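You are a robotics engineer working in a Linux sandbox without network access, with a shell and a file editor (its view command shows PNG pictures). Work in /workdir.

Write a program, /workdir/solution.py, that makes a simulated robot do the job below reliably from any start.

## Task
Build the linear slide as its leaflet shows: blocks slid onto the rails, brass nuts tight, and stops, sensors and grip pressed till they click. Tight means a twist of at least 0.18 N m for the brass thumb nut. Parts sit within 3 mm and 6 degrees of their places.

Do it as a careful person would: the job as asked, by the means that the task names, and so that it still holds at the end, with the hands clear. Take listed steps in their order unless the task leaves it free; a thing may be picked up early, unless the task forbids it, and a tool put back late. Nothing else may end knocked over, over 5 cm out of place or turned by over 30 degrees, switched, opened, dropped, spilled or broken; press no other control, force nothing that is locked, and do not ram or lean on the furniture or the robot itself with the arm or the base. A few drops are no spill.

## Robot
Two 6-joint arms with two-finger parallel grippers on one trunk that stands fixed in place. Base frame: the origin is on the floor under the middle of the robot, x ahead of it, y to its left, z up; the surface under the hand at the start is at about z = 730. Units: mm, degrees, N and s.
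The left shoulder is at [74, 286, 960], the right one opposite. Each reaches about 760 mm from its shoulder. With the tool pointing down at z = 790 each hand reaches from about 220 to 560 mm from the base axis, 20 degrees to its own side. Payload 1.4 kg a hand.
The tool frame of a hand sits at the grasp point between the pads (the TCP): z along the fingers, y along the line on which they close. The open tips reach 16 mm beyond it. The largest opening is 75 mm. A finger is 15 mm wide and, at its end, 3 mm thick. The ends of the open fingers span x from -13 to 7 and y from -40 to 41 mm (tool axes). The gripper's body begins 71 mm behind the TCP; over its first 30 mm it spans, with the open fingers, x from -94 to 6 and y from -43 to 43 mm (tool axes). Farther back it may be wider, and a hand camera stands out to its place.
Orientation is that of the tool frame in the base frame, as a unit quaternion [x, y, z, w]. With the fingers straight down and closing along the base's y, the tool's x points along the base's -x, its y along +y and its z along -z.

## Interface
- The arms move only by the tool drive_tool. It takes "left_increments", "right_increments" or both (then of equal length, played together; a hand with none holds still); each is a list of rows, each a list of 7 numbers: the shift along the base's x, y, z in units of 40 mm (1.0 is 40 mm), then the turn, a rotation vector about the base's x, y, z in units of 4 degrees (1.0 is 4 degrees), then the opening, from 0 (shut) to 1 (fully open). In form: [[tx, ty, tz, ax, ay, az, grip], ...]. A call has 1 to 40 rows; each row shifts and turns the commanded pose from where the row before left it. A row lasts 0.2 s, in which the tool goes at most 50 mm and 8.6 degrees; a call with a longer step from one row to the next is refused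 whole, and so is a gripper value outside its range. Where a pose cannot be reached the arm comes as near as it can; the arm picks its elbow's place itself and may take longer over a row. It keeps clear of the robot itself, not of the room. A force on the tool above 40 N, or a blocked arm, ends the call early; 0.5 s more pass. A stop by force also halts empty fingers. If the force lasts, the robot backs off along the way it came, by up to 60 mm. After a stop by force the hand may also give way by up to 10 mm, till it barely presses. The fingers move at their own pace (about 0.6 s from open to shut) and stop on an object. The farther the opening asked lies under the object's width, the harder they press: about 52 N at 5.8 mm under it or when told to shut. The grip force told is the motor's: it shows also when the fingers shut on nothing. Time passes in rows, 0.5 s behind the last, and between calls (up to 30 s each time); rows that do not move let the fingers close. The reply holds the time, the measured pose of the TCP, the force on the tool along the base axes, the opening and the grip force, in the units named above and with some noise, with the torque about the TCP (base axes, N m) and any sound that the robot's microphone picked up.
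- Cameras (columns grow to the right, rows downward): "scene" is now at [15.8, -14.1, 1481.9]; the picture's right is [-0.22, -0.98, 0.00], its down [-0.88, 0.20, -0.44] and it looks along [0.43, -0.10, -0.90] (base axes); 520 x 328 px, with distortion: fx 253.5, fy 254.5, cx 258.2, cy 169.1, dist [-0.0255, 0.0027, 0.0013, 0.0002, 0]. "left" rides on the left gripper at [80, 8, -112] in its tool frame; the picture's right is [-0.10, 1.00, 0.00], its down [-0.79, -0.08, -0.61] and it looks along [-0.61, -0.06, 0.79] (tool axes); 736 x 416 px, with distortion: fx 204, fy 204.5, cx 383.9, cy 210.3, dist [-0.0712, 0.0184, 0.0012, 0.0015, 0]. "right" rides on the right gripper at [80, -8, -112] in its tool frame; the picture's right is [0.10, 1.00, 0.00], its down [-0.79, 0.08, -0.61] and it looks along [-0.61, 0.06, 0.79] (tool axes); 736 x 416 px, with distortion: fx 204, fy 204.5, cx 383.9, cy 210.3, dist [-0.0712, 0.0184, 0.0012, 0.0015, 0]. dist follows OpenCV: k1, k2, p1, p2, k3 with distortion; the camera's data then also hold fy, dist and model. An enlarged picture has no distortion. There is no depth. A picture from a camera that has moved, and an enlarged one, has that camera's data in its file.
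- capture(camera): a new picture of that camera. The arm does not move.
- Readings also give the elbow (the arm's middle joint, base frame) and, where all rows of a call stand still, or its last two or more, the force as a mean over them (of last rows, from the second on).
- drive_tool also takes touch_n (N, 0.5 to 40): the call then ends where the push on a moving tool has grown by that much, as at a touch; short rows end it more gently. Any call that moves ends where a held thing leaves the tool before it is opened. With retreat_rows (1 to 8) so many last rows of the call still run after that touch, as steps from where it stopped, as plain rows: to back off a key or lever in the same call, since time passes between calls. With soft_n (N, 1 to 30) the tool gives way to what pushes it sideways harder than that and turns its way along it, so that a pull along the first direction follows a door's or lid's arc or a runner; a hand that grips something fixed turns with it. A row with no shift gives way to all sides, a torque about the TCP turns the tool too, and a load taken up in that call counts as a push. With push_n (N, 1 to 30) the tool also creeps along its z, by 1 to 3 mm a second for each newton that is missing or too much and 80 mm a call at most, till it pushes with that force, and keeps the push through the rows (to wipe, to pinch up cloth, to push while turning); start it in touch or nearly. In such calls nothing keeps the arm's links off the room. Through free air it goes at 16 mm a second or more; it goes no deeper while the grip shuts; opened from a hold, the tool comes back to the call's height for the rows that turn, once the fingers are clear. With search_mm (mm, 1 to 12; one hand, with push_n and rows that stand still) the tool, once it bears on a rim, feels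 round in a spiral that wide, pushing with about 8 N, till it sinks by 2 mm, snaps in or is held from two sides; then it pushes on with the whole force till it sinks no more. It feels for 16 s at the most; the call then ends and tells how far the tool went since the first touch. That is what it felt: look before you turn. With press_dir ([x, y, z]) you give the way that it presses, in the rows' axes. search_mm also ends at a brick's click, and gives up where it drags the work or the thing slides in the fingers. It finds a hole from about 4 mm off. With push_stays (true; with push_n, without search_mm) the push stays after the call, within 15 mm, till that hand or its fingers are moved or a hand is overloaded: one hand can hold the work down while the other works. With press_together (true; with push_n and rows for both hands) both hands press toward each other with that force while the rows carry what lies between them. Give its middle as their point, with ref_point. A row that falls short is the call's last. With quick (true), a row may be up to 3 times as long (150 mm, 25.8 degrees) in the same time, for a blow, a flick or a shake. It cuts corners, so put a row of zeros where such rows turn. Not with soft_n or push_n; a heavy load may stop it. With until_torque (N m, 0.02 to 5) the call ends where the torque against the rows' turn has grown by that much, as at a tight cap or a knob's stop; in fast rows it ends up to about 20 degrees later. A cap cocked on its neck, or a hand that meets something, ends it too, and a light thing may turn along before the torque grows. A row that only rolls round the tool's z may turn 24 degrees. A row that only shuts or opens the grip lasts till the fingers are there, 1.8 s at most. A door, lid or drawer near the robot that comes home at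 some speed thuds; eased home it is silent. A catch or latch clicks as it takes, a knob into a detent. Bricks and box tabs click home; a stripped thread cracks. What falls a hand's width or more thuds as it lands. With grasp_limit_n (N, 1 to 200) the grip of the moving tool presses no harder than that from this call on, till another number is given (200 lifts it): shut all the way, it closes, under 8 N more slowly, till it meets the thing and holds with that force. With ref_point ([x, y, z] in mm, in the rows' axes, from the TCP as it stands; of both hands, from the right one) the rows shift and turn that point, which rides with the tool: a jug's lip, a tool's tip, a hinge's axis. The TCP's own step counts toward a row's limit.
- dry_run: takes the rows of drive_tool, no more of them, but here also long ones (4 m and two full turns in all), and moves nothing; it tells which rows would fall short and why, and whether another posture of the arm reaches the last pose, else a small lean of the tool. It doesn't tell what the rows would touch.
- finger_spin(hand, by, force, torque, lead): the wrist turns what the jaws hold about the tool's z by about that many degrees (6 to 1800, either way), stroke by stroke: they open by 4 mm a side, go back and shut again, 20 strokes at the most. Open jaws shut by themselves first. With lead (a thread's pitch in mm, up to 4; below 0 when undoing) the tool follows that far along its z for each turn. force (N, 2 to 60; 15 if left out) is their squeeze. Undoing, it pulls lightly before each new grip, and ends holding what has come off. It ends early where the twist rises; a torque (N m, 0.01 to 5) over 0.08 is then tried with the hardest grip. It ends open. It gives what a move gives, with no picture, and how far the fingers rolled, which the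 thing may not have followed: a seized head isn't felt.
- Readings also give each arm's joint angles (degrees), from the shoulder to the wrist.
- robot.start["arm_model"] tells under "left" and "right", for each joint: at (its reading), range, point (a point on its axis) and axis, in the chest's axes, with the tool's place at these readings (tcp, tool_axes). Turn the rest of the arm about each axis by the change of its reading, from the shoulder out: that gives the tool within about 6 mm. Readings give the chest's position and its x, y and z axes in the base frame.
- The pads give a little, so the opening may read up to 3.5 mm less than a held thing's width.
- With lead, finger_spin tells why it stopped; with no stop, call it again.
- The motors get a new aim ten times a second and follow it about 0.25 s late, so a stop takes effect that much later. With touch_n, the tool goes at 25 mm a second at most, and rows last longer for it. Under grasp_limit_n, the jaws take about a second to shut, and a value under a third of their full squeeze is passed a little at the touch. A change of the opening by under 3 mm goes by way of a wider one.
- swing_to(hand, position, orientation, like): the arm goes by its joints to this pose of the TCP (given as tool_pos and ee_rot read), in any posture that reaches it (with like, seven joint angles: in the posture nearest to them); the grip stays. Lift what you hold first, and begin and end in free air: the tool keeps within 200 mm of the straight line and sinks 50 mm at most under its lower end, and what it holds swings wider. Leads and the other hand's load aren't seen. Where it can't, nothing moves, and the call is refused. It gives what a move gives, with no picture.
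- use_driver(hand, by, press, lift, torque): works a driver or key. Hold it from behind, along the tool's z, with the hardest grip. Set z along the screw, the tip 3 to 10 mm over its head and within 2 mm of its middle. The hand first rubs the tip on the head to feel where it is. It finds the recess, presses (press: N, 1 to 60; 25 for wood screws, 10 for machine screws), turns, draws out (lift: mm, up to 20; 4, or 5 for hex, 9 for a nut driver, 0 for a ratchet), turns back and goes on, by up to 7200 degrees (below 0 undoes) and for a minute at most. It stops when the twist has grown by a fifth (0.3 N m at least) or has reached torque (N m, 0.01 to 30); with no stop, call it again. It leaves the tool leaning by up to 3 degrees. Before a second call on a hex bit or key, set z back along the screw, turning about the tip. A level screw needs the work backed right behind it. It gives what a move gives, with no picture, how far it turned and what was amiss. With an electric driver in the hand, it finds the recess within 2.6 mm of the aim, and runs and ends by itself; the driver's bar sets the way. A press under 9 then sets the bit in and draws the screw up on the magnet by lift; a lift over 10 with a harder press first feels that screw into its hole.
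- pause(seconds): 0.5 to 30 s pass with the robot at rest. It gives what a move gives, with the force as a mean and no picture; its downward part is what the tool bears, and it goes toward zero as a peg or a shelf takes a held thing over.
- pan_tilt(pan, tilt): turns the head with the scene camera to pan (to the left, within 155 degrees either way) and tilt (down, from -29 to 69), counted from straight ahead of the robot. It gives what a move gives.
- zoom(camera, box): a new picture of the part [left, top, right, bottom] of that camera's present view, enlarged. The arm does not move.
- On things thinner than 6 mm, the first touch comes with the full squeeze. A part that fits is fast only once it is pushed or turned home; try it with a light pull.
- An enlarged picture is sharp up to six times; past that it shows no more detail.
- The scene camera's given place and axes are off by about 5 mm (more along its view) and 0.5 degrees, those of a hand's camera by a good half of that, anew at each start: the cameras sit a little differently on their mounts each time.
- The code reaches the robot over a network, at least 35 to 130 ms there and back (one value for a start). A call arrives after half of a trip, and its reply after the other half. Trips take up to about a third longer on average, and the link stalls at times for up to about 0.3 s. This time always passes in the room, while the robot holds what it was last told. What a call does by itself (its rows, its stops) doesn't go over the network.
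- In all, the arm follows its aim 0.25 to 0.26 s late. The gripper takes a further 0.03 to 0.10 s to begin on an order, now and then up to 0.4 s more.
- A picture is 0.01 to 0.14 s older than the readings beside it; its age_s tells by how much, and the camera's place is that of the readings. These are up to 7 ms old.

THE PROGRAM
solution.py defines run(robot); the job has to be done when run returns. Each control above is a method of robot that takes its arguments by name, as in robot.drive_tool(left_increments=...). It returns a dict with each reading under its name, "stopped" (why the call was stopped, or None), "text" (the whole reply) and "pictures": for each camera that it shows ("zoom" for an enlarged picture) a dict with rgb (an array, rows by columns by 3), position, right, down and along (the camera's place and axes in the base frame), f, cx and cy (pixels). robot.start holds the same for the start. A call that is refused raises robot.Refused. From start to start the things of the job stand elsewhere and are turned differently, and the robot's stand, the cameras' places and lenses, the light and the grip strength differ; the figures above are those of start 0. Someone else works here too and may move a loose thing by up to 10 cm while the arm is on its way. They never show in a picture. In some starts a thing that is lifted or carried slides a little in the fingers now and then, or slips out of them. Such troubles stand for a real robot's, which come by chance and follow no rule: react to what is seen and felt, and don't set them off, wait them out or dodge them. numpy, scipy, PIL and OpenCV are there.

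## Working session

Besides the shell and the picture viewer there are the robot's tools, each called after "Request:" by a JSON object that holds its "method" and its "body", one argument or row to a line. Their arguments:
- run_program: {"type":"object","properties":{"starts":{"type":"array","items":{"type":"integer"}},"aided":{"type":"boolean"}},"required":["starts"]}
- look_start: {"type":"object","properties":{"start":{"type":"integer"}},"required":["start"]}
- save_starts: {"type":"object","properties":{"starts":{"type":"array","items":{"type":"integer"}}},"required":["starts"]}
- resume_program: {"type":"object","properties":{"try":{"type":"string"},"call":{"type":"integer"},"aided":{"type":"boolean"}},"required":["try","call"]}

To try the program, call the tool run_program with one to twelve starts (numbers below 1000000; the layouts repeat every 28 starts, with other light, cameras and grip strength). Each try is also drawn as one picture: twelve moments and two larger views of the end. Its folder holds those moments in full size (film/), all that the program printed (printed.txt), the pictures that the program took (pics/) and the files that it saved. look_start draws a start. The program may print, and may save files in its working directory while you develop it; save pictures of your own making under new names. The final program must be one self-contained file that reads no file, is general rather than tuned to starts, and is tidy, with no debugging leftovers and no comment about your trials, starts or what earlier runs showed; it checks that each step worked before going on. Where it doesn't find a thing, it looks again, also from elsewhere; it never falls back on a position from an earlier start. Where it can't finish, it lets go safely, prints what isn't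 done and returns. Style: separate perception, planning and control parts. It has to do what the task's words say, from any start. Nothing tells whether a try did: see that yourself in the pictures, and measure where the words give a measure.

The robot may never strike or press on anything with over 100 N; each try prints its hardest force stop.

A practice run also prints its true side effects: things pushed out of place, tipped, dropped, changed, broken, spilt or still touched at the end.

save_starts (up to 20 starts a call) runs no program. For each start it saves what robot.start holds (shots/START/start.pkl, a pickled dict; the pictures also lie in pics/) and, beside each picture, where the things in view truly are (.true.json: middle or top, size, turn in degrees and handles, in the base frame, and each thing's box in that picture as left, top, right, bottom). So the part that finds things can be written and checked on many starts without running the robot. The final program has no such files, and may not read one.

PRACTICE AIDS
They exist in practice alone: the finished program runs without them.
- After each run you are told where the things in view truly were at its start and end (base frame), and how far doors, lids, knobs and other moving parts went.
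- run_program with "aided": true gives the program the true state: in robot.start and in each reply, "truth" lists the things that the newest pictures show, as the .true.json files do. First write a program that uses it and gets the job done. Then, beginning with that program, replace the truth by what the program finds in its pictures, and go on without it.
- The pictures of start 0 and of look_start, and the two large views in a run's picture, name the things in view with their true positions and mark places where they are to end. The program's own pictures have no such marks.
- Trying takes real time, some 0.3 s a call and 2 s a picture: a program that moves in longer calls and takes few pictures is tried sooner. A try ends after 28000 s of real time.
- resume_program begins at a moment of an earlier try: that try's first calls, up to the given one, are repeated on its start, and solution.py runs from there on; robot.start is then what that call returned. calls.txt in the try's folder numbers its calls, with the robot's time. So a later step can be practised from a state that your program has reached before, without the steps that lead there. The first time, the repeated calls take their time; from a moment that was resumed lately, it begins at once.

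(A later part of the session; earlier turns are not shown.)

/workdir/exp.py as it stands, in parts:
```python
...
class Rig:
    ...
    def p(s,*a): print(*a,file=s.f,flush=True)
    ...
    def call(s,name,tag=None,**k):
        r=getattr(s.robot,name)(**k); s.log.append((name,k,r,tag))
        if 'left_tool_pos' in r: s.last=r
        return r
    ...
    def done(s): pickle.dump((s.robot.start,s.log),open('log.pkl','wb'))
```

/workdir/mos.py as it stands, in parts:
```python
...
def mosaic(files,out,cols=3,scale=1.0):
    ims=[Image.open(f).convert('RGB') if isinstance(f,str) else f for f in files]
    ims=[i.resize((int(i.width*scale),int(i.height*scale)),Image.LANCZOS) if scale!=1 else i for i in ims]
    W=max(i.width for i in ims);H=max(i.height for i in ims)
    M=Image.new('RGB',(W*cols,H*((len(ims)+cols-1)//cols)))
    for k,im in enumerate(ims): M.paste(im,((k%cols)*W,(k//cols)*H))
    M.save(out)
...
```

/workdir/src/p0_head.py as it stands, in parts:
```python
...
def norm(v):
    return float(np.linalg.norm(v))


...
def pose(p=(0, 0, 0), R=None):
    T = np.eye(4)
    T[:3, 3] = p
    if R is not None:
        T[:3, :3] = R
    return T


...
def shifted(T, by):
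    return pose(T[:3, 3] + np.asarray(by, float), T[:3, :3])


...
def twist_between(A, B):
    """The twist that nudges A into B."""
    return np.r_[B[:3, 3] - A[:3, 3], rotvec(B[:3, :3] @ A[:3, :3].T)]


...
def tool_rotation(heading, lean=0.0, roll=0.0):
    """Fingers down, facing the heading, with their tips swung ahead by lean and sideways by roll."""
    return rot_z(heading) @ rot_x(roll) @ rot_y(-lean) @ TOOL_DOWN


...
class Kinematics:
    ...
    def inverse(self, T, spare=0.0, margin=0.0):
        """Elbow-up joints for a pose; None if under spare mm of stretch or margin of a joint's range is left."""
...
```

```bash
cd /workdir; cat dev.py exp.py dims.py solution.py a8.py mos.py
```

```text
import json,pickle,sys,glob,os,time
from PIL import Image
for f in sorted(glob.glob('/workdir/src/p*.py')): exec(compile(open(f).read(),f,'exec'))
np.set_printoptions(precision=2,suppress=True,linewidth=170)
def load_pic(png):
    d=json.load(open(png[:-4]+'.json')); d['rgb']=np.array(Image.open(png).convert('RGB')); return d
def save(im,name='m'): Image.fromarray(im).save(f'/workdir/tmp/{name}.png')
from dev import *
class Rig:
    def __init__(s,robot):
        s.robot=robot; s.log=[]; s.last=robot.start; s.K={h:Kinematics(h) for h in HANDS}
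        s.cmd={h:s.T(h) for h in HANDS}; s.g={h:1 for h in HANDS}; s.f=open('log.txt','w')
    def p(s,*a): print(*a,file=s.f,flush=True)
    def T(s,h): return pose(s.last[h+'_tool_pos'],quat_matrix(s.last[h+'_ee_rot']))
    def q(s,h): return s.K[h].from_readings(s.last[h+'_joint angles'])
    def call(s,name,tag=None,**k):
        r=getattr(s.robot,name)(**k); s.log.append((name,k,r,tag))
        if 'left_tool_pos' in r: s.last=r
        return r
    def rows(s,h,T,step=30,turn=7):
        d=twist_between(s.cmd[h],T); n=int(max(1,np.ceil(norm(d[:3])/step),np.ceil(norm(d[3:])/DEG/turn)))
        s.cmd[h]=T
        return [[*(d[:3]/40/n),*(d[3:]/DEG/4/n),s.g[h]]]*n
    def go(s,h,T,still=1,step=30,**k):
        return s.call('drive_tool',**{h+'_increments':s.rows(h,T,step)+[[0]*6+[s.g[h]]]*still},**k)
    def done(s): pickle.dump((s.robot.start,s.log),open('log.pkl','wb'))
from dev import *
N=(0,0)
def bed(d):
    s=Shape().prism(rectangle(330,170,0),rectangle(330,170,d['t']),foot=(.5,.5),top=(1,.5)); t=d['t']
    for a in(-1,1):
        for b in(-1,1):
            s.ring(d['hr'],t,a*d['hx'],b*d['y'])
            s.lathe([(d['pr'],t),(d['pr'],t+d['ph']-d['pc']),(d['pr2'],t+d['ph'])],a*d['px'],b*d['y'],crease=1)
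        s.lathe([(d['pr'],t),(d['pr'],t+d['sh']-d['pc']),(d['pr2'],t+d['sh'])],a*d['sx'],-d['sy'],crease=1)
        x,y=a*d['tx'],d['ty']
        s.prism(rectangle(d['tl'],d['tw'],t,x,y),rectangle(d['tl'],d['tw'],t+d['th']-d['tc'],x,y))
        s.prism(rectangle(d['tl'],d['tw'],t+d['th']-d['tc'],x,y),rectangle(d['tl']-2*d['ti'],d['tw']-2*d['ti'],t+d['th'],x,y),foot=N)
    return s
def rail(d):
    s=Shape().prism(rectangle(2*d['l'],d['w'],5),rectangle(2*d['l'],d['w'],14),foot=N,sides=N)
    for a in(-1,1):
        s.ring(d['r1'],14,a*d['x1']).ring(d['r2'],14,a*d['x2'])
        w,w2=d['w']/2,d['w2']/2
        s.prism(np.array([[a*d['l'],-w,5],[a*d['l'],w,5],[a*d['l'],w,14],[a*d['l'],-w,14]]),np.array([[a*d['L'],-w2,7],[a*d['L'],w2,7],[a*d['L'],w2,d['z2']],[a*d['L'],-w2,d['z2']]]),foot=N,sides=(1,1))
    return s
def block(d):
    h=d['h'];s=Shape().prism(rectangle(d['l'],34,0),rectangle(d['l'],34,h))
    for a in(-1,1): s.line((a*d['g'],-17,h),(a*d['g'],17,h))
    return s.lathe([(d['r'],h),(d['r'],d['H']-1),(d['r2'],d['H'])])
def table(d):
    t=d['t'];s=Shape().prism(rectangle(110,108,0),rectangle(110,108,t),foot=N)
    for a in(-1,1):
        for b in(-1,1): s.ring(d['hr'],t,a*d['x'],b*d['y'])
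    return s.lathe([(d['r'],t),(d['r'],35),(d['r2'],36)])
def bar(d):
    return Shape().prism(rectangle(144,16,0),rectangle(144,16,14)).ring(d['r'],14,d['x']).ring(d['r'],14,-d['x'])
def nut(d):
    return Shape().lathe([(12.85,0),(12.85,d['h']-d['c']),(d['r2'],d['h'])]).ring(d['hr'],d['h'])
def stop(d):
    return Shape().lathe([(d['r0'],0),(d['r'],d['c0']),(d['r'],d['z'])],foot=(1,1)).lathe([(12,d['z']),(12,38-d['c']),(d['r2'],38)],foot=(1,1))
def grip(d):
    return Shape().lathe([(d['r0'],0),(d['r0'],d['z0'])]).lathe([(13,d['z0']),(13,d['z']),(d['r2'],26)])
def sensor(d):
    return Shape().prism(rectangle(28,16,0),rectangle(28,16,d['h'])).ring(d['r'],d['H'])
def wood(d):
    s=Shape().prism(rectangle(d['l'],d['w'],0),rectangle(d['l'],d['w'],d['h']))
    for k in(-1.5,-.5,.5,1.5): s.ring(d['r'],d['h'],k*d['p'])
    return s
D=dict(bed=(bed,dict(t=10,hr=3,hx=86,y=36,pr=2.5,pr2=1.5,ph=9,pc=2,px=50,sh=9,sx=62,sy=73,tx=50,ty=72,tl=16,tw=6,th=7,tc=2,ti=1)),
 rail=(rail,dict(l=98,w=16,r1=3,r2=3,x1=50,x2=86,L=103,w2=12,z2=12)),
 block=(block,dict(h=22,l=56,g=20,r=2.7,r2=2,H=42)),table=(table,dict(t=8,hr=3.7,x=29,y=36,r=7,r2=6)),bar=(bar,dict(r=3,x=62)),
 nut=(nut,dict(h=10,c=1,r2=12,hr=3.2)),stop=(stop,dict(r0=1.7,r=2.5,c0=1.5,z=22,c=2,r2=10.5)),grip=(grip,dict(r0=13,z0=10,z=21,r2=9)),sensor=(sensor,dict(h=25,H=26,r=2.5)),wood=(wood,dict(l=190,w=40,h=24,r=3,p=52)))
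def overlay(v,bodies,others=(),k=1,im=None,col=(255,0,255)):
    if im is None: im=cv2.resize(v.rgb,None,fx=k,fy=k,interpolation=cv2.INTER_CUBIC)
    p,t,w=edge_samples(v,bodies,others,4)
    for x,y in (v.project(p)+.5)*k-.5: cv2.circle(im,(int(round(x)),int(round(y))),0 if k==1 else 1,col,-1)
    return im
import sys; sys.path.insert(0,'/workdir')
from exp import *
def run(robot):
    g=Rig(robot)
    bed=robot.start['truth'][0]['centre']
    if bed[0]<500:
        g.go('left',pose([230,330,950],tool_rotation(-0.5)))
        g.go('right',pose([330,-80,900],tool_rotation(0)))
        g.call('pan_tilt',pan=0,tilt=60)
        for w in (1,0.6,0.3,0):
            g.g['right']=w; g.go('right',g.cmd['right'],still=3); g.call('zoom','own',camera='right',box=[290,160,480,267])
        g.go('right',pose([330,-120,1000],tool_rotation(0,0,1.15)))
        v=View(g.call('capture',camera='scene')['pictures']['scene'])
        for p,hw in(((-20,0,-25),45),((-20,0,-120),120)):
            c=v.project(apply(g.T('right'),p)); g.call('zoom','side',camera='scene',box=[int(c[0]-hw),int(c[1]-hw*.63),int(c[0]+hw),int(c[1]+hw*.63)])
        g.g['right']=1
        g.go('right',pose([480,-300,1050],tool_rotation(0,1.57+0.5)))
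        for p,hw in(((-20,0,-25),45),((-20,0,-90),100)):
            c=v.project(apply(g.T('right'),p)); g.call('zoom','back',camera='scene',box=[int(c[0]-hw),int(c[1]-hw*.63),min(520,int(c[0]+hw)),int(c[1]+hw*.63)])
        g.go('right',pose([300,-300,850],tool_rotation(0)))
        for p,hd,ln in [((170,-300,745),0,0),((150,-300,745),0,0),((170,-300,745),0,-20),((200,-300,745),0,15),((230,-300,745),0,30),((170,-300,745),90,0),((170,-300,745),60,0),((170,0,745),70,0),((170,0,745),0,0),((170,0,745),90,0),((200,0,745),90,0),((170,-150,745),90,0),((170,-150,745),45,0),((280,-200,765),0,55)]:
            d=twist_between(g.cmd['right'],pose(p,tool_rotation(hd*DEG,ln*DEG)))
            r=g.call('dry_run',right_increments=[[*(d[:3]/40),*(d[3:]/DEG/4),1]])
            g.p(p,hd,ln,g.K['right'].inverse(pose(p,tool_rotation(hd*DEG,ln*DEG))) is not None,{k:v for k,v in r.items() if k in('text',)})
    else:
        h='left';K=g.K[h];g.go('right',pose([200,-480,950],tool_rotation(-0.5)))
        g.g[h]=0.5
        T=pose([bed[0]+110,bed[1],748],tool_rotation(0,0.68))
        if K.inverse(T,3) is None: g.p('far')
        g.go(h,raised(T,80)); g.go(h,raised(T,20)); g.go(h,raised(T,-25),step=3,touch_n=5); g.cmd[h]=g.T(h)
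        g.call('capture',camera=h)
        T0=raised(g.T(h),1); kp=np.array([80,80,80,10,10,10])*1000.
        for i in range(26):
            F=np.array([-min(4+1.5*i,26),0,0,0,0,0])
            T=T0.copy();T[0,3]=g.T(h)[0,3]-2; q=K.inverse(T)
            r=g.go(h,K.forward(q+K.jacobian(q).T@F/kp),still=0,step=15)
            c=g.call('capture',camera=h)
            g.p(F[0],r['left_tool_pos'],r['left_contact_force'],r['stopped'],c['truth'][0]['centre'],c['truth'][0]['yaw'],((K.inverse(g.cmd[h])-g.q(h))/DEG).round(1))
            if r['stopped'] or c['truth'][0]['centre'][0]<bed[0]-60: break
        g.go(h,shifted(g.T(h),[10,0,0]));g.go(h,raised(g.T(h),60))
    g.done()
from a4 import *
from plot import plot
def fine_q(K,r,h):
    q=K.from_readings(r[h+'_joint angles']); T,P,A=K.chain(q); J=K.jacobian(q)
    E=np.zeros((3,6));E[:,:2]=np.cross(A[:2],P[2]-P[:2]).T
    w=np.r_[[1/.1]*3,[1/(.05*DEG)]*3,[1/(.03*DEG)]*6]
    return q+np.linalg.lstsq(np.vstack([J,np.eye(6)])*w[:,None],np.r_[twist_between(T,pose(r[h+'_tool_pos'],quat_matrix(r[h+'_ee_rot']))),np.zeros(6)]*w,rcond=None)[0]
h='right';K=Kinematics(h);R={0:[],1:[]}
if __name__=='__main__':
  for run in('008_start0','008_start8'):
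    s,L=pickle.load(open(f'runs/{run}/log.pkl','rb'));d={0:[],1:[]};ts=[]
    for n,k,r,tag in L:
        q=fine_q(K,r,h)
        if tag is not None and tag[2]==2+tag[0]: d[tag[0]].append(np.r_[tag[1],q-qp]/DEG);ts.append(r['time'])
        qp=q
    print(np.diff(ts)[:12])
    for k in d:R[k].append(np.array(d[k]))
  import plot as P
  ims=[]
  for k in R:
    for j in range(6):
        ims.append(plot([(np.sort(a[:,j]),a[np.argsort(a[:,j]),6+j]) for a in R[k]],'hold%d j%d'%(k,j)))
  mosaic(ims,'tmp/m.png',6)
  S['bed']=bed(dict(t=12,hr=2.95,hx=86,y=36,pr=2.45,pr2=1.5,ph=11.7,pc=2,px=50,sh=11.5,sx=62,sy=73,tx=50,ty=73,tl=15,tw=7,th=9,tc=2,ti=1))
  s,L=pickle.load(open(f'runs/008_start1/log.pkl','rb'));B=truth_bodies(s['truth']);tag0=None
  for n,k,r,tag in L:
    if n=='drive_tool': last=r;tag0=tag
    if n=='capture' and tag0 is not None:
        q=fine_q(K,last,h);v=View(r['pictures'][h]);T=K.forward(q);f,Tt,hb=locate(v,T,0,B);d=twist_between(T,Tt)
        print(tag0[2,3],'true',Tt[:3,3].round(1),'d',d[:3].round(1),(d[3:]/DEG).round(1),'lag',((K.inverse(tag0)-q)/DEG).round(1),last['right_contact_force'])
import sys
from PIL import Image
def mosaic(files,out,cols=3,scale=1.0):
    ims=[Image.open(f).convert('RGB') if isinstance(f,str) else f for f in files]
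    ims=[i.resize((int(i.width*scale),int(i.height*scale)),Image.LANCZOS) if scale!=1 else i for i in ims]
    W=max(i.width for i in ims);H=max(i.height for i in ims)
    M=Image.new('RGB',(W*cols,H*((len(ims)+cols-1)//cols)))
    for k,im in enumerate(ims): M.paste(im,((k%cols)*W,(k//cols)*H))
    M.save(out)
if __name__=='__main__':
    mosaic(sys.argv[4:],sys.argv[1],int(sys.argv[2]),float(sys.argv[3]))
```

View /workdir/start0/pics/000_scene.png

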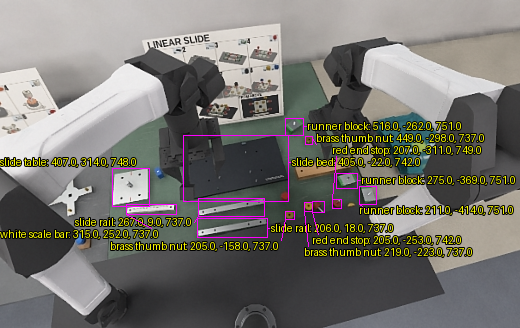

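```bash
cd /workdir; export OMP_NUM_THREADS=1; rm -f tmp/m*.png; cat > b1.py <<'E'
from dev import *
from mos import mosaic
s,L=pickle.load(open('runs/010_start0/log.pkl','rb'))
ims=[Image.fromarray(r['pictures']['zoom']['rgb']) for n,k,r,t in L if n=='zoom']
print([t for n,k,r,t in L if n=='zoom'],[i.size for i in ims])
mosaic(ims[:4],'tmp/m1.png',2)
mosaic(ims[4:],'tmp/m2.png',2,1.4)
print(s['truth'][:3])
print(s['text'])
E
python b1.py; cat a4.py; ls runs/004_start1 runs/004_start1/pics | head -50
```

```text
['own', 'own', 'own', 'own', 'side', 'side', 'back', 'back'] [(736, 416), (736, 416), (736, 416), (736, 416), (520, 327), (520, 327), (520, 327), (520, 327)]
[{'name': 'slide bed', 'centre': [405.0, -22.0, 742.0], 'size': [330.0, 170.0, 25.0], 'yaw': -90.0, 'tilt': 0, 'foot_top_z': [730.0, 755.0]}, {'name': 'slide rail', 'centre': [267.0, 9.0, 737.0], 'size': [206.0, 16.0, 14.0], 'yaw': -92.0, 'tilt': 0, 'foot_top_z': [730.0, 744.0]}, {'name': 'slide rail', 'centre': [206.0, 18.0, 737.0], 'size': [206.0, 16.0, 14.0], 'yaw': 88.0, 'tilt': 0, 'foot_top_z': [730.0, 744.0]}]
time: 0.0
left_tool_pos: [268.8, 54.2, 987.2]
left_ee_rot: [0.006, 1.0, -0.001, 0.003]
left_contact_force: [0.8, 0.2, 0.0]
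left_ft_torque: [0.02, 0.02, -0.01]
left_gripper_width: 75.0
left_grip_force: 0.1
left_joint angles: [44.3, 17.7, 0.0, 82.4, 79.6, 90.1, 43.7]
left_elbow: [132.1, 229.7, 1211.1]
right_tool_pos: [274.2, -285.5, 945.5]
right_ee_rot: [-0.004, 1.0, 0.003, 0.004]
right_contact_force: [-0.1, -0.4, 0.1]
right_ft_torque: [0.0, -0.02, 0.0]
right_gripper_width: 75.0
right_grip_force: 0.1
right_joint angles: [3.1, -2.7, 0.0, 115.0, 67.3, 89.7, 2.7]
right_elbow: [68.0, -300.1, 1223.9]
chest position: [0.1, 0.0, 960.0]
chest axes: [[1.0, 0.0, 0.0], [0.0, 1.0, 0.0], [0.0, 0.0, 1.0]]
head pan, tilt: [-12.8, 64.0]
from dims import *
from mos import mosaic
S={k:f(d) for k,(f,d) in D.items()}
def truth_bodies(tr):
    B=[]
    for t in tr:
        k=t['name'].split()[-1]
        if t['tilt']==0 and k in S: B.append(Body(S[k],flat_pose(*t['centre'][:2],730,t['yaw']*DEG))); B[-1].kind=k
    return B
def fingers(w):
    s=Shape()
    for a in(-1,1): s.bulk(rectangle(14,4,16,0,a*(w/2+2)),rectangle(60,28,-62,-45,a*(w/2+14)))
    return s.bulk(rectangle(100,130,-60,-44),rectangle(100,130,-200,-44))
def locate(v,T,w,B,coarse=True):
    mount=inv(T)@v.told
    hand=lambda:[Body(fingers(w),v.pose@inv(mount),4)]
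    if coarse:
        best=None;P0=v.pose.copy()
        for roll in(-3,0,3):
            v.pose=P0@pose(R=rot_z(roll*DEG))
            sh=best_shift(v,B,hand(),28)
            v.pose=v.pose@pose(R=rot([sh[1]/240,-sh[0]/270,0]))
            f=align([v],B,hand(),v.pose,[10,10,10,.05,.05,.05],(16,10,6,3,2)); v.pose=inv(f.motion)@v.pose
            if best is None or f.support>best[0]: best=(f.support,v.pose)
        v.pose=best[1]
    f=align([v],B[:1],hand()+B[1:],v.pose,[10,10,10,.05,.05,.05],(4,2,2)); v.pose=inv(f.motion)@v.pose
    return f,v.pose@inv(mount),hand()
if __name__=='__main__':
  out={}
  for run in('005_start0','005_start8'):
    s,L=pickle.load(open(f'runs/{run}/log.pkl','rb'))
    B=truth_bodies(s['truth']); ims=[]; out[run]=[]
    for n,k,r,t in L:
        if n=='drive_tool': last=r
        if n=='capture':
            h=k['camera'];v=View(r['pictures'][h]);T=pose(last[h+'_tool_pos'],quat_matrix(last[h+'_ee_rot']))
            T=v.told@inv(inv(pose(s[h+'_tool_pos'],quat_matrix(s[h+'_ee_rot'])))@View(s['pictures'][h]).told)
            t0=time.time();f,Tt,hb=locate(v,T,last[h+'_gripper_width'],B)
            d=twist_between(T,Tt); out[run].append((h,T,Tt,f.support,v.pose))
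            if run[-1]=='0' and (len(ims)<16 or len(ims)>36): print(h[0],'%.2f'%f.support,d[:3].round(1),(d[3:]/DEG).round(1),f.spread[:3],'%.1f'%(time.time()-t0))
            ims.append(Image.fromarray(overlay(v,B,hb)))
    if run[-1]=='0': mosaic([ims[i] for i in(0,3,6,41)],'tmp/m.png',2)
  pickle.dump(out,open('tmp/cal.pkl','wb'))
runs/004_start1:
calls.txt
film
film.png
pics
printed.txt
solution.py

runs/004_start1/pics:
000_left.json
000_left.png
000_right.json
000_right.png
000_scene.json
000_scene.png
004_scene.json
004_scene.png
005_zoom.json
005_zoom.png
006_zoom.json
006_zoom.png
007_zoom.json
007_zoom.png
```

View /workdir/tmp/m1.png

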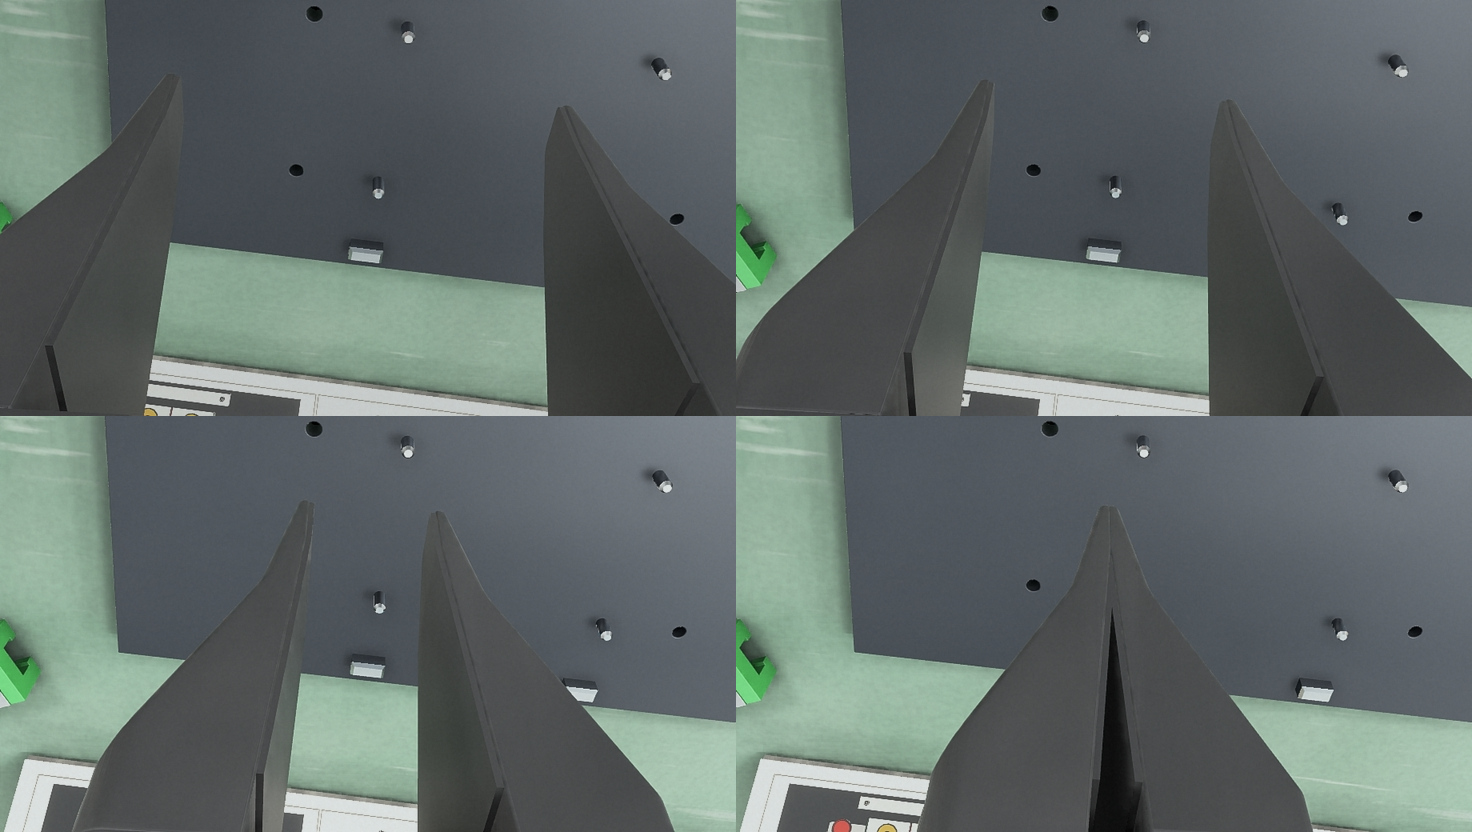

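View /workdir/tmp/m2.png

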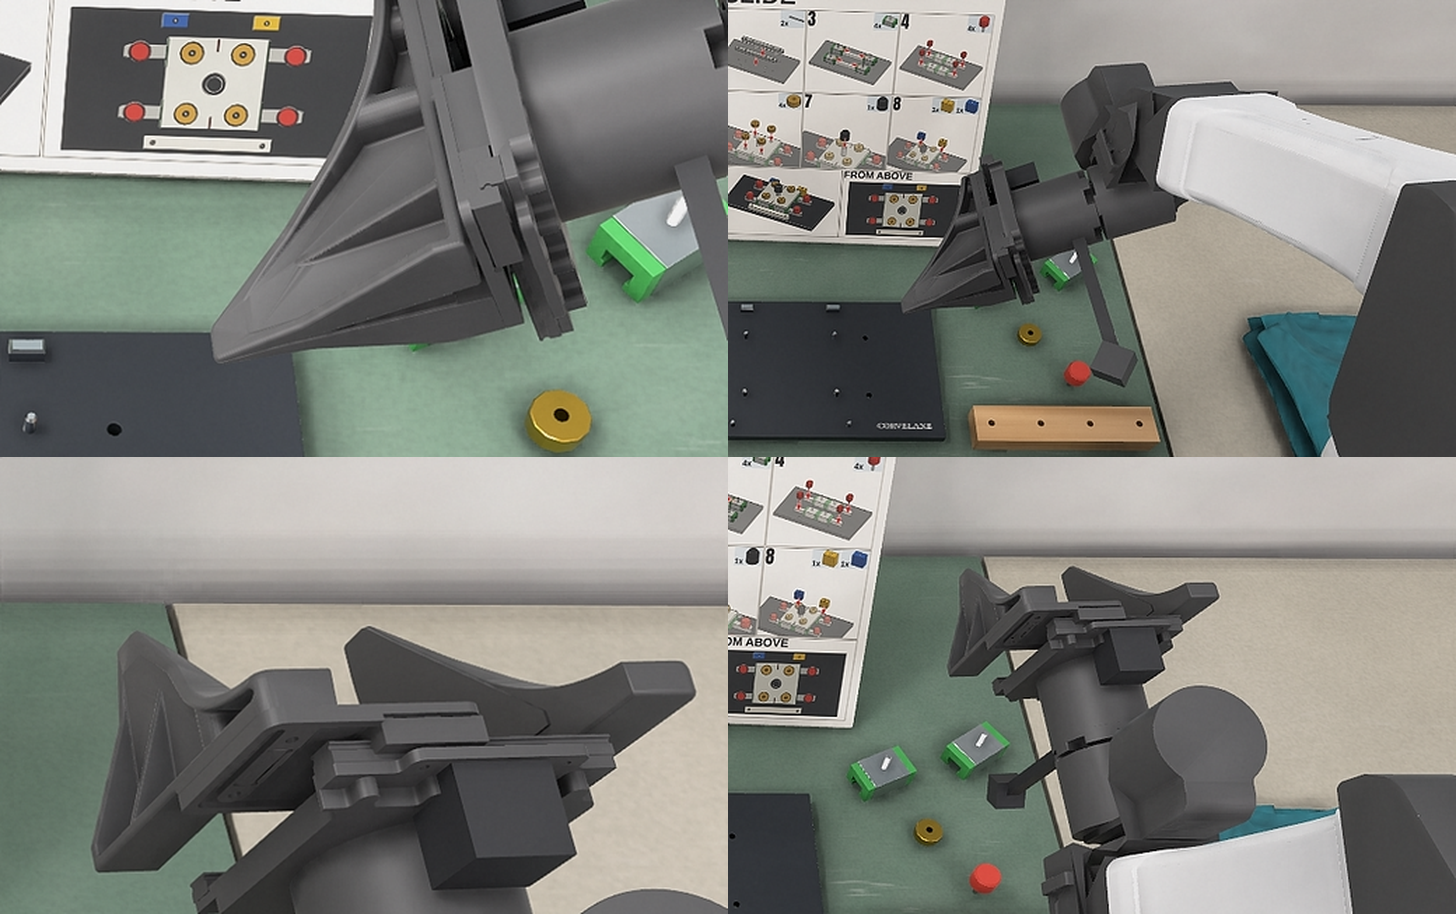

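```bash
cd /workdir; cat runs/010_start0/log.txt | cut -c1-420; cat runs/004_start1/solution.py; rm -f tmp/m*.png; python mos.py tmp/m.png 3 1 runs/004_start*/pics/004_scene.png
```

```text
(170, -300, 745) 0 0 True {'text': "right hand would fall short: row 1 (row 1: the arm would meet the robot's body; short by 30.0 mm and 0.0 degrees; no clear posture reaches the last pose from here; it does with the tool turned by [2.0, 15.0, 1.0] degrees about the base axes)"}
(150, -300, 745) 0 0 True {'text': "right hand would fall short: row 1 (row 1: the arm would meet the robot's body; short by 48.0 mm and 0.0 degrees; no clear posture reaches the last pose from here; it does with the tool turned by [4.0, 30.0, 2.0] degrees about the base axes)"}
(170, -300, 745) 0 -20 True {'text': 'every row is in reach'}
(200, -300, 745) 0 15 True {'text': "right hand would fall short: row 1 (row 1: the arm would meet the robot's body; short by 32.0 mm and 3.0 degrees; no clear posture reaches the last pose from here; it does with the tool turned by [2.0, 15.0, 1.0] degrees about the base axes)"}
(230, -300, 745) 0 30 False {'text': "right hand would fall short: row 1 (row 1: the arm would meet the robot's body; short by 38.0 mm and 10.0 degrees; no clear posture reaches the last pose from here)"}
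(170, -300, 745) 90 0 True {'text': "right hand would fall short: row 1 (row 1: the arm would meet the robot's body; short by 65.0 mm and 35.0 degrees; no clear posture reaches the last pose from here)"}
(170, -300, 745) 60 0 True {'text': "right hand would fall short: row 1 (row 1: the arm would meet the robot's body; short by 51.0 mm and 18.0 degrees; no clear posture reaches the last pose from here)"}
(170, 0, 745) 70 0 True {'text': "right hand would fall short: row 1 (row 1: the arm would meet the robot's body; short by 115.0 mm and 24.0 degrees; no clear posture reaches the last pose from here)"}
(170, 0, 745) 0 0 True {'text': "right hand would fall short: row 1 (row 1: the arm would meet the robot's body; short by 39.0 mm and 0.0 degrees; no clear posture reaches the last pose from here; it does with the tool turned by [2.0, 15.0, 1.0] degrees about the base axes)"}
(170, 0, 745) 90 0 True {'text': "right hand would fall short: row 1 (row 1: the arm would meet the robot's body; short by 134.0 mm and 35.0 degrees; no clear posture reaches the last pose from here)"}
(200, 0, 745) 90 0 True {'text': "right hand would fall short: row 1 (row 1: the arm would meet the robot's body; short by 92.0 mm and 25.0 degrees; no clear posture reaches the last pose from here)"}
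(170, -150, 745) 90 0 True {'text': "right hand would fall short: row 1 (row 1: the arm would meet the robot's body; short by 88.0 mm and 35.0 degrees; no clear posture reaches the last pose from here)"}
(170, -150, 745) 45 0 True {'text': "right hand would fall short: row 1 (row 1: the arm would meet the robot's body; short by 56.0 mm and 12.0 degrees; no clear posture reaches the last pose from here)"}
(280, -200, 765) 0 55 False {'text': "right hand would fall short: row 1 (row 1: the arm would meet the robot's body; short by 53.0 mm and 22.0 degrees; no clear posture reaches the last pose from here)"}
import numpy as np, pickle
def run(robot):
    s=robot.start
    L=np.array(s['left_tool_pos']);R=np.array(s['right_tool_pos'])
    dl=(np.array([200,520,1000])-L)/40/16; dr=(np.array([200,-560,1000])-R)/40/16
    r=robot.drive_tool(left_increments=[[*dl,0,0,0.5,1]]*16,right_increments=[[*dr,0,0,-0.5,1]]*16)
    r=robot.pan_tilt(pan=0,tilt=58)
    r=robot.capture(camera='scene')
    r=robot.zoom(camera='scene',box=[170,50,350,163])
    r=robot.zoom(camera='scene',box=[80,140,270,260])
    r=robot.zoom(camera='scene',box=[250,140,440,260])
```

View /workdir/tmp/m.png

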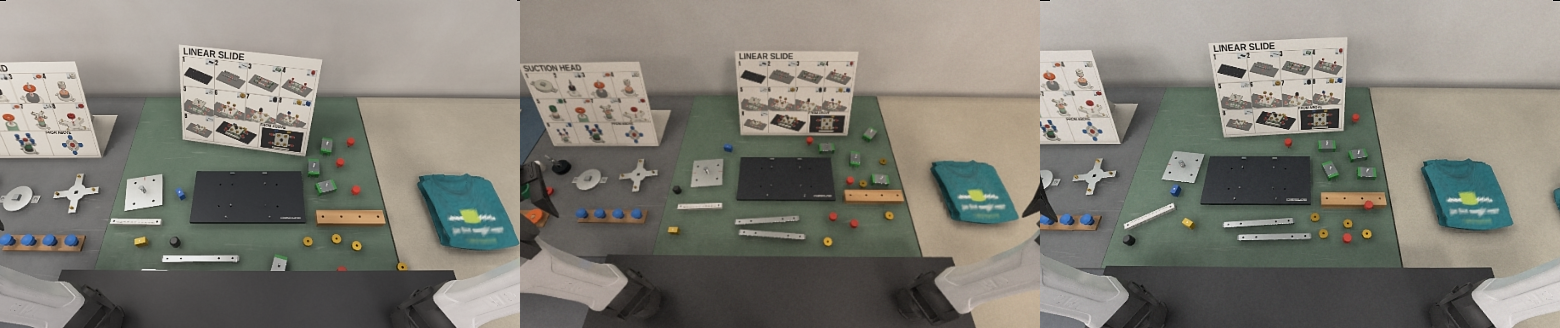

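```bash
cd /workdir; cat > solution.py <<'E'
import sys; sys.path.insert(0,'/workdir')
from exp import *
def both(g,goal):
    d={h:twist_between(g.cmd[h],goal[h]) for h in HANDS}
    n=int(max(max(np.ceil(norm(v[:3])/35),np.ceil(norm(v[3:])/DEG/7)) for v in d.values()))
    g.cmd.update(goal)
    return g.call('drive_tool',**{h+'_increments':[[*(d[h][:3]/40/n),*(d[h][3:]/DEG/4/n),1]]*n+[[0]*6+[1]] for h in HANDS})
def run(robot):
    g=Rig(robot); t0=time.time()
    both(g,{h:pose([200,s*550,1000],tool_rotation(s*30*DEG)) for h,s in(('left',1),('right',-1))})
    g.call('pan_tilt',pan=0,tilt=58)
    g.call('capture','wide',camera='scene')
    for top in(75,165):
        for left in((110,250) if top==75 else (50,175,300)):
            g.call('zoom','tile',camera='scene',box=[left,top,left+174,top+110])
    both(g,{h:pose([280,s*230,900],tool_rotation(0,-15*DEG)) for h,s in(('left',1),('right',-1))})
    for h in HANDS:
        g.call('capture','near',camera=h)
        g.call('zoom','own',camera=h,box=[290,160,480,267])
    rng=np.random.default_rng(int(abs(robot.start['left_tool_pos'][1])*10))
    h='right';K=g.K[h];n=0
    while n<25:
        T=pose([330,rng.uniform(-450,120),rng.choice([745,745,790,850])],tool_rotation(rng.uniform(-60,130)*DEG,rng.uniform(-35,35)*DEG,rng.choice([0,0,1])*rng.uniform(-30,30)*DEG))
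        if K.inverse(T,5,.05) is None or K.inverse(shifted(T,[-150,0,0])) is None: continue
        d=twist_between(g.cmd[h],T);n+=1
        g.call('dry_run',T,right_increments=[[*(d[:3]/40),*(d[3:]/DEG/4),1]]+[[-5/40,0,0,0,0,0,1]]*38)
    g.p(time.time()-t0,t0)
    g.done()
E
```

```text
(no output)
```

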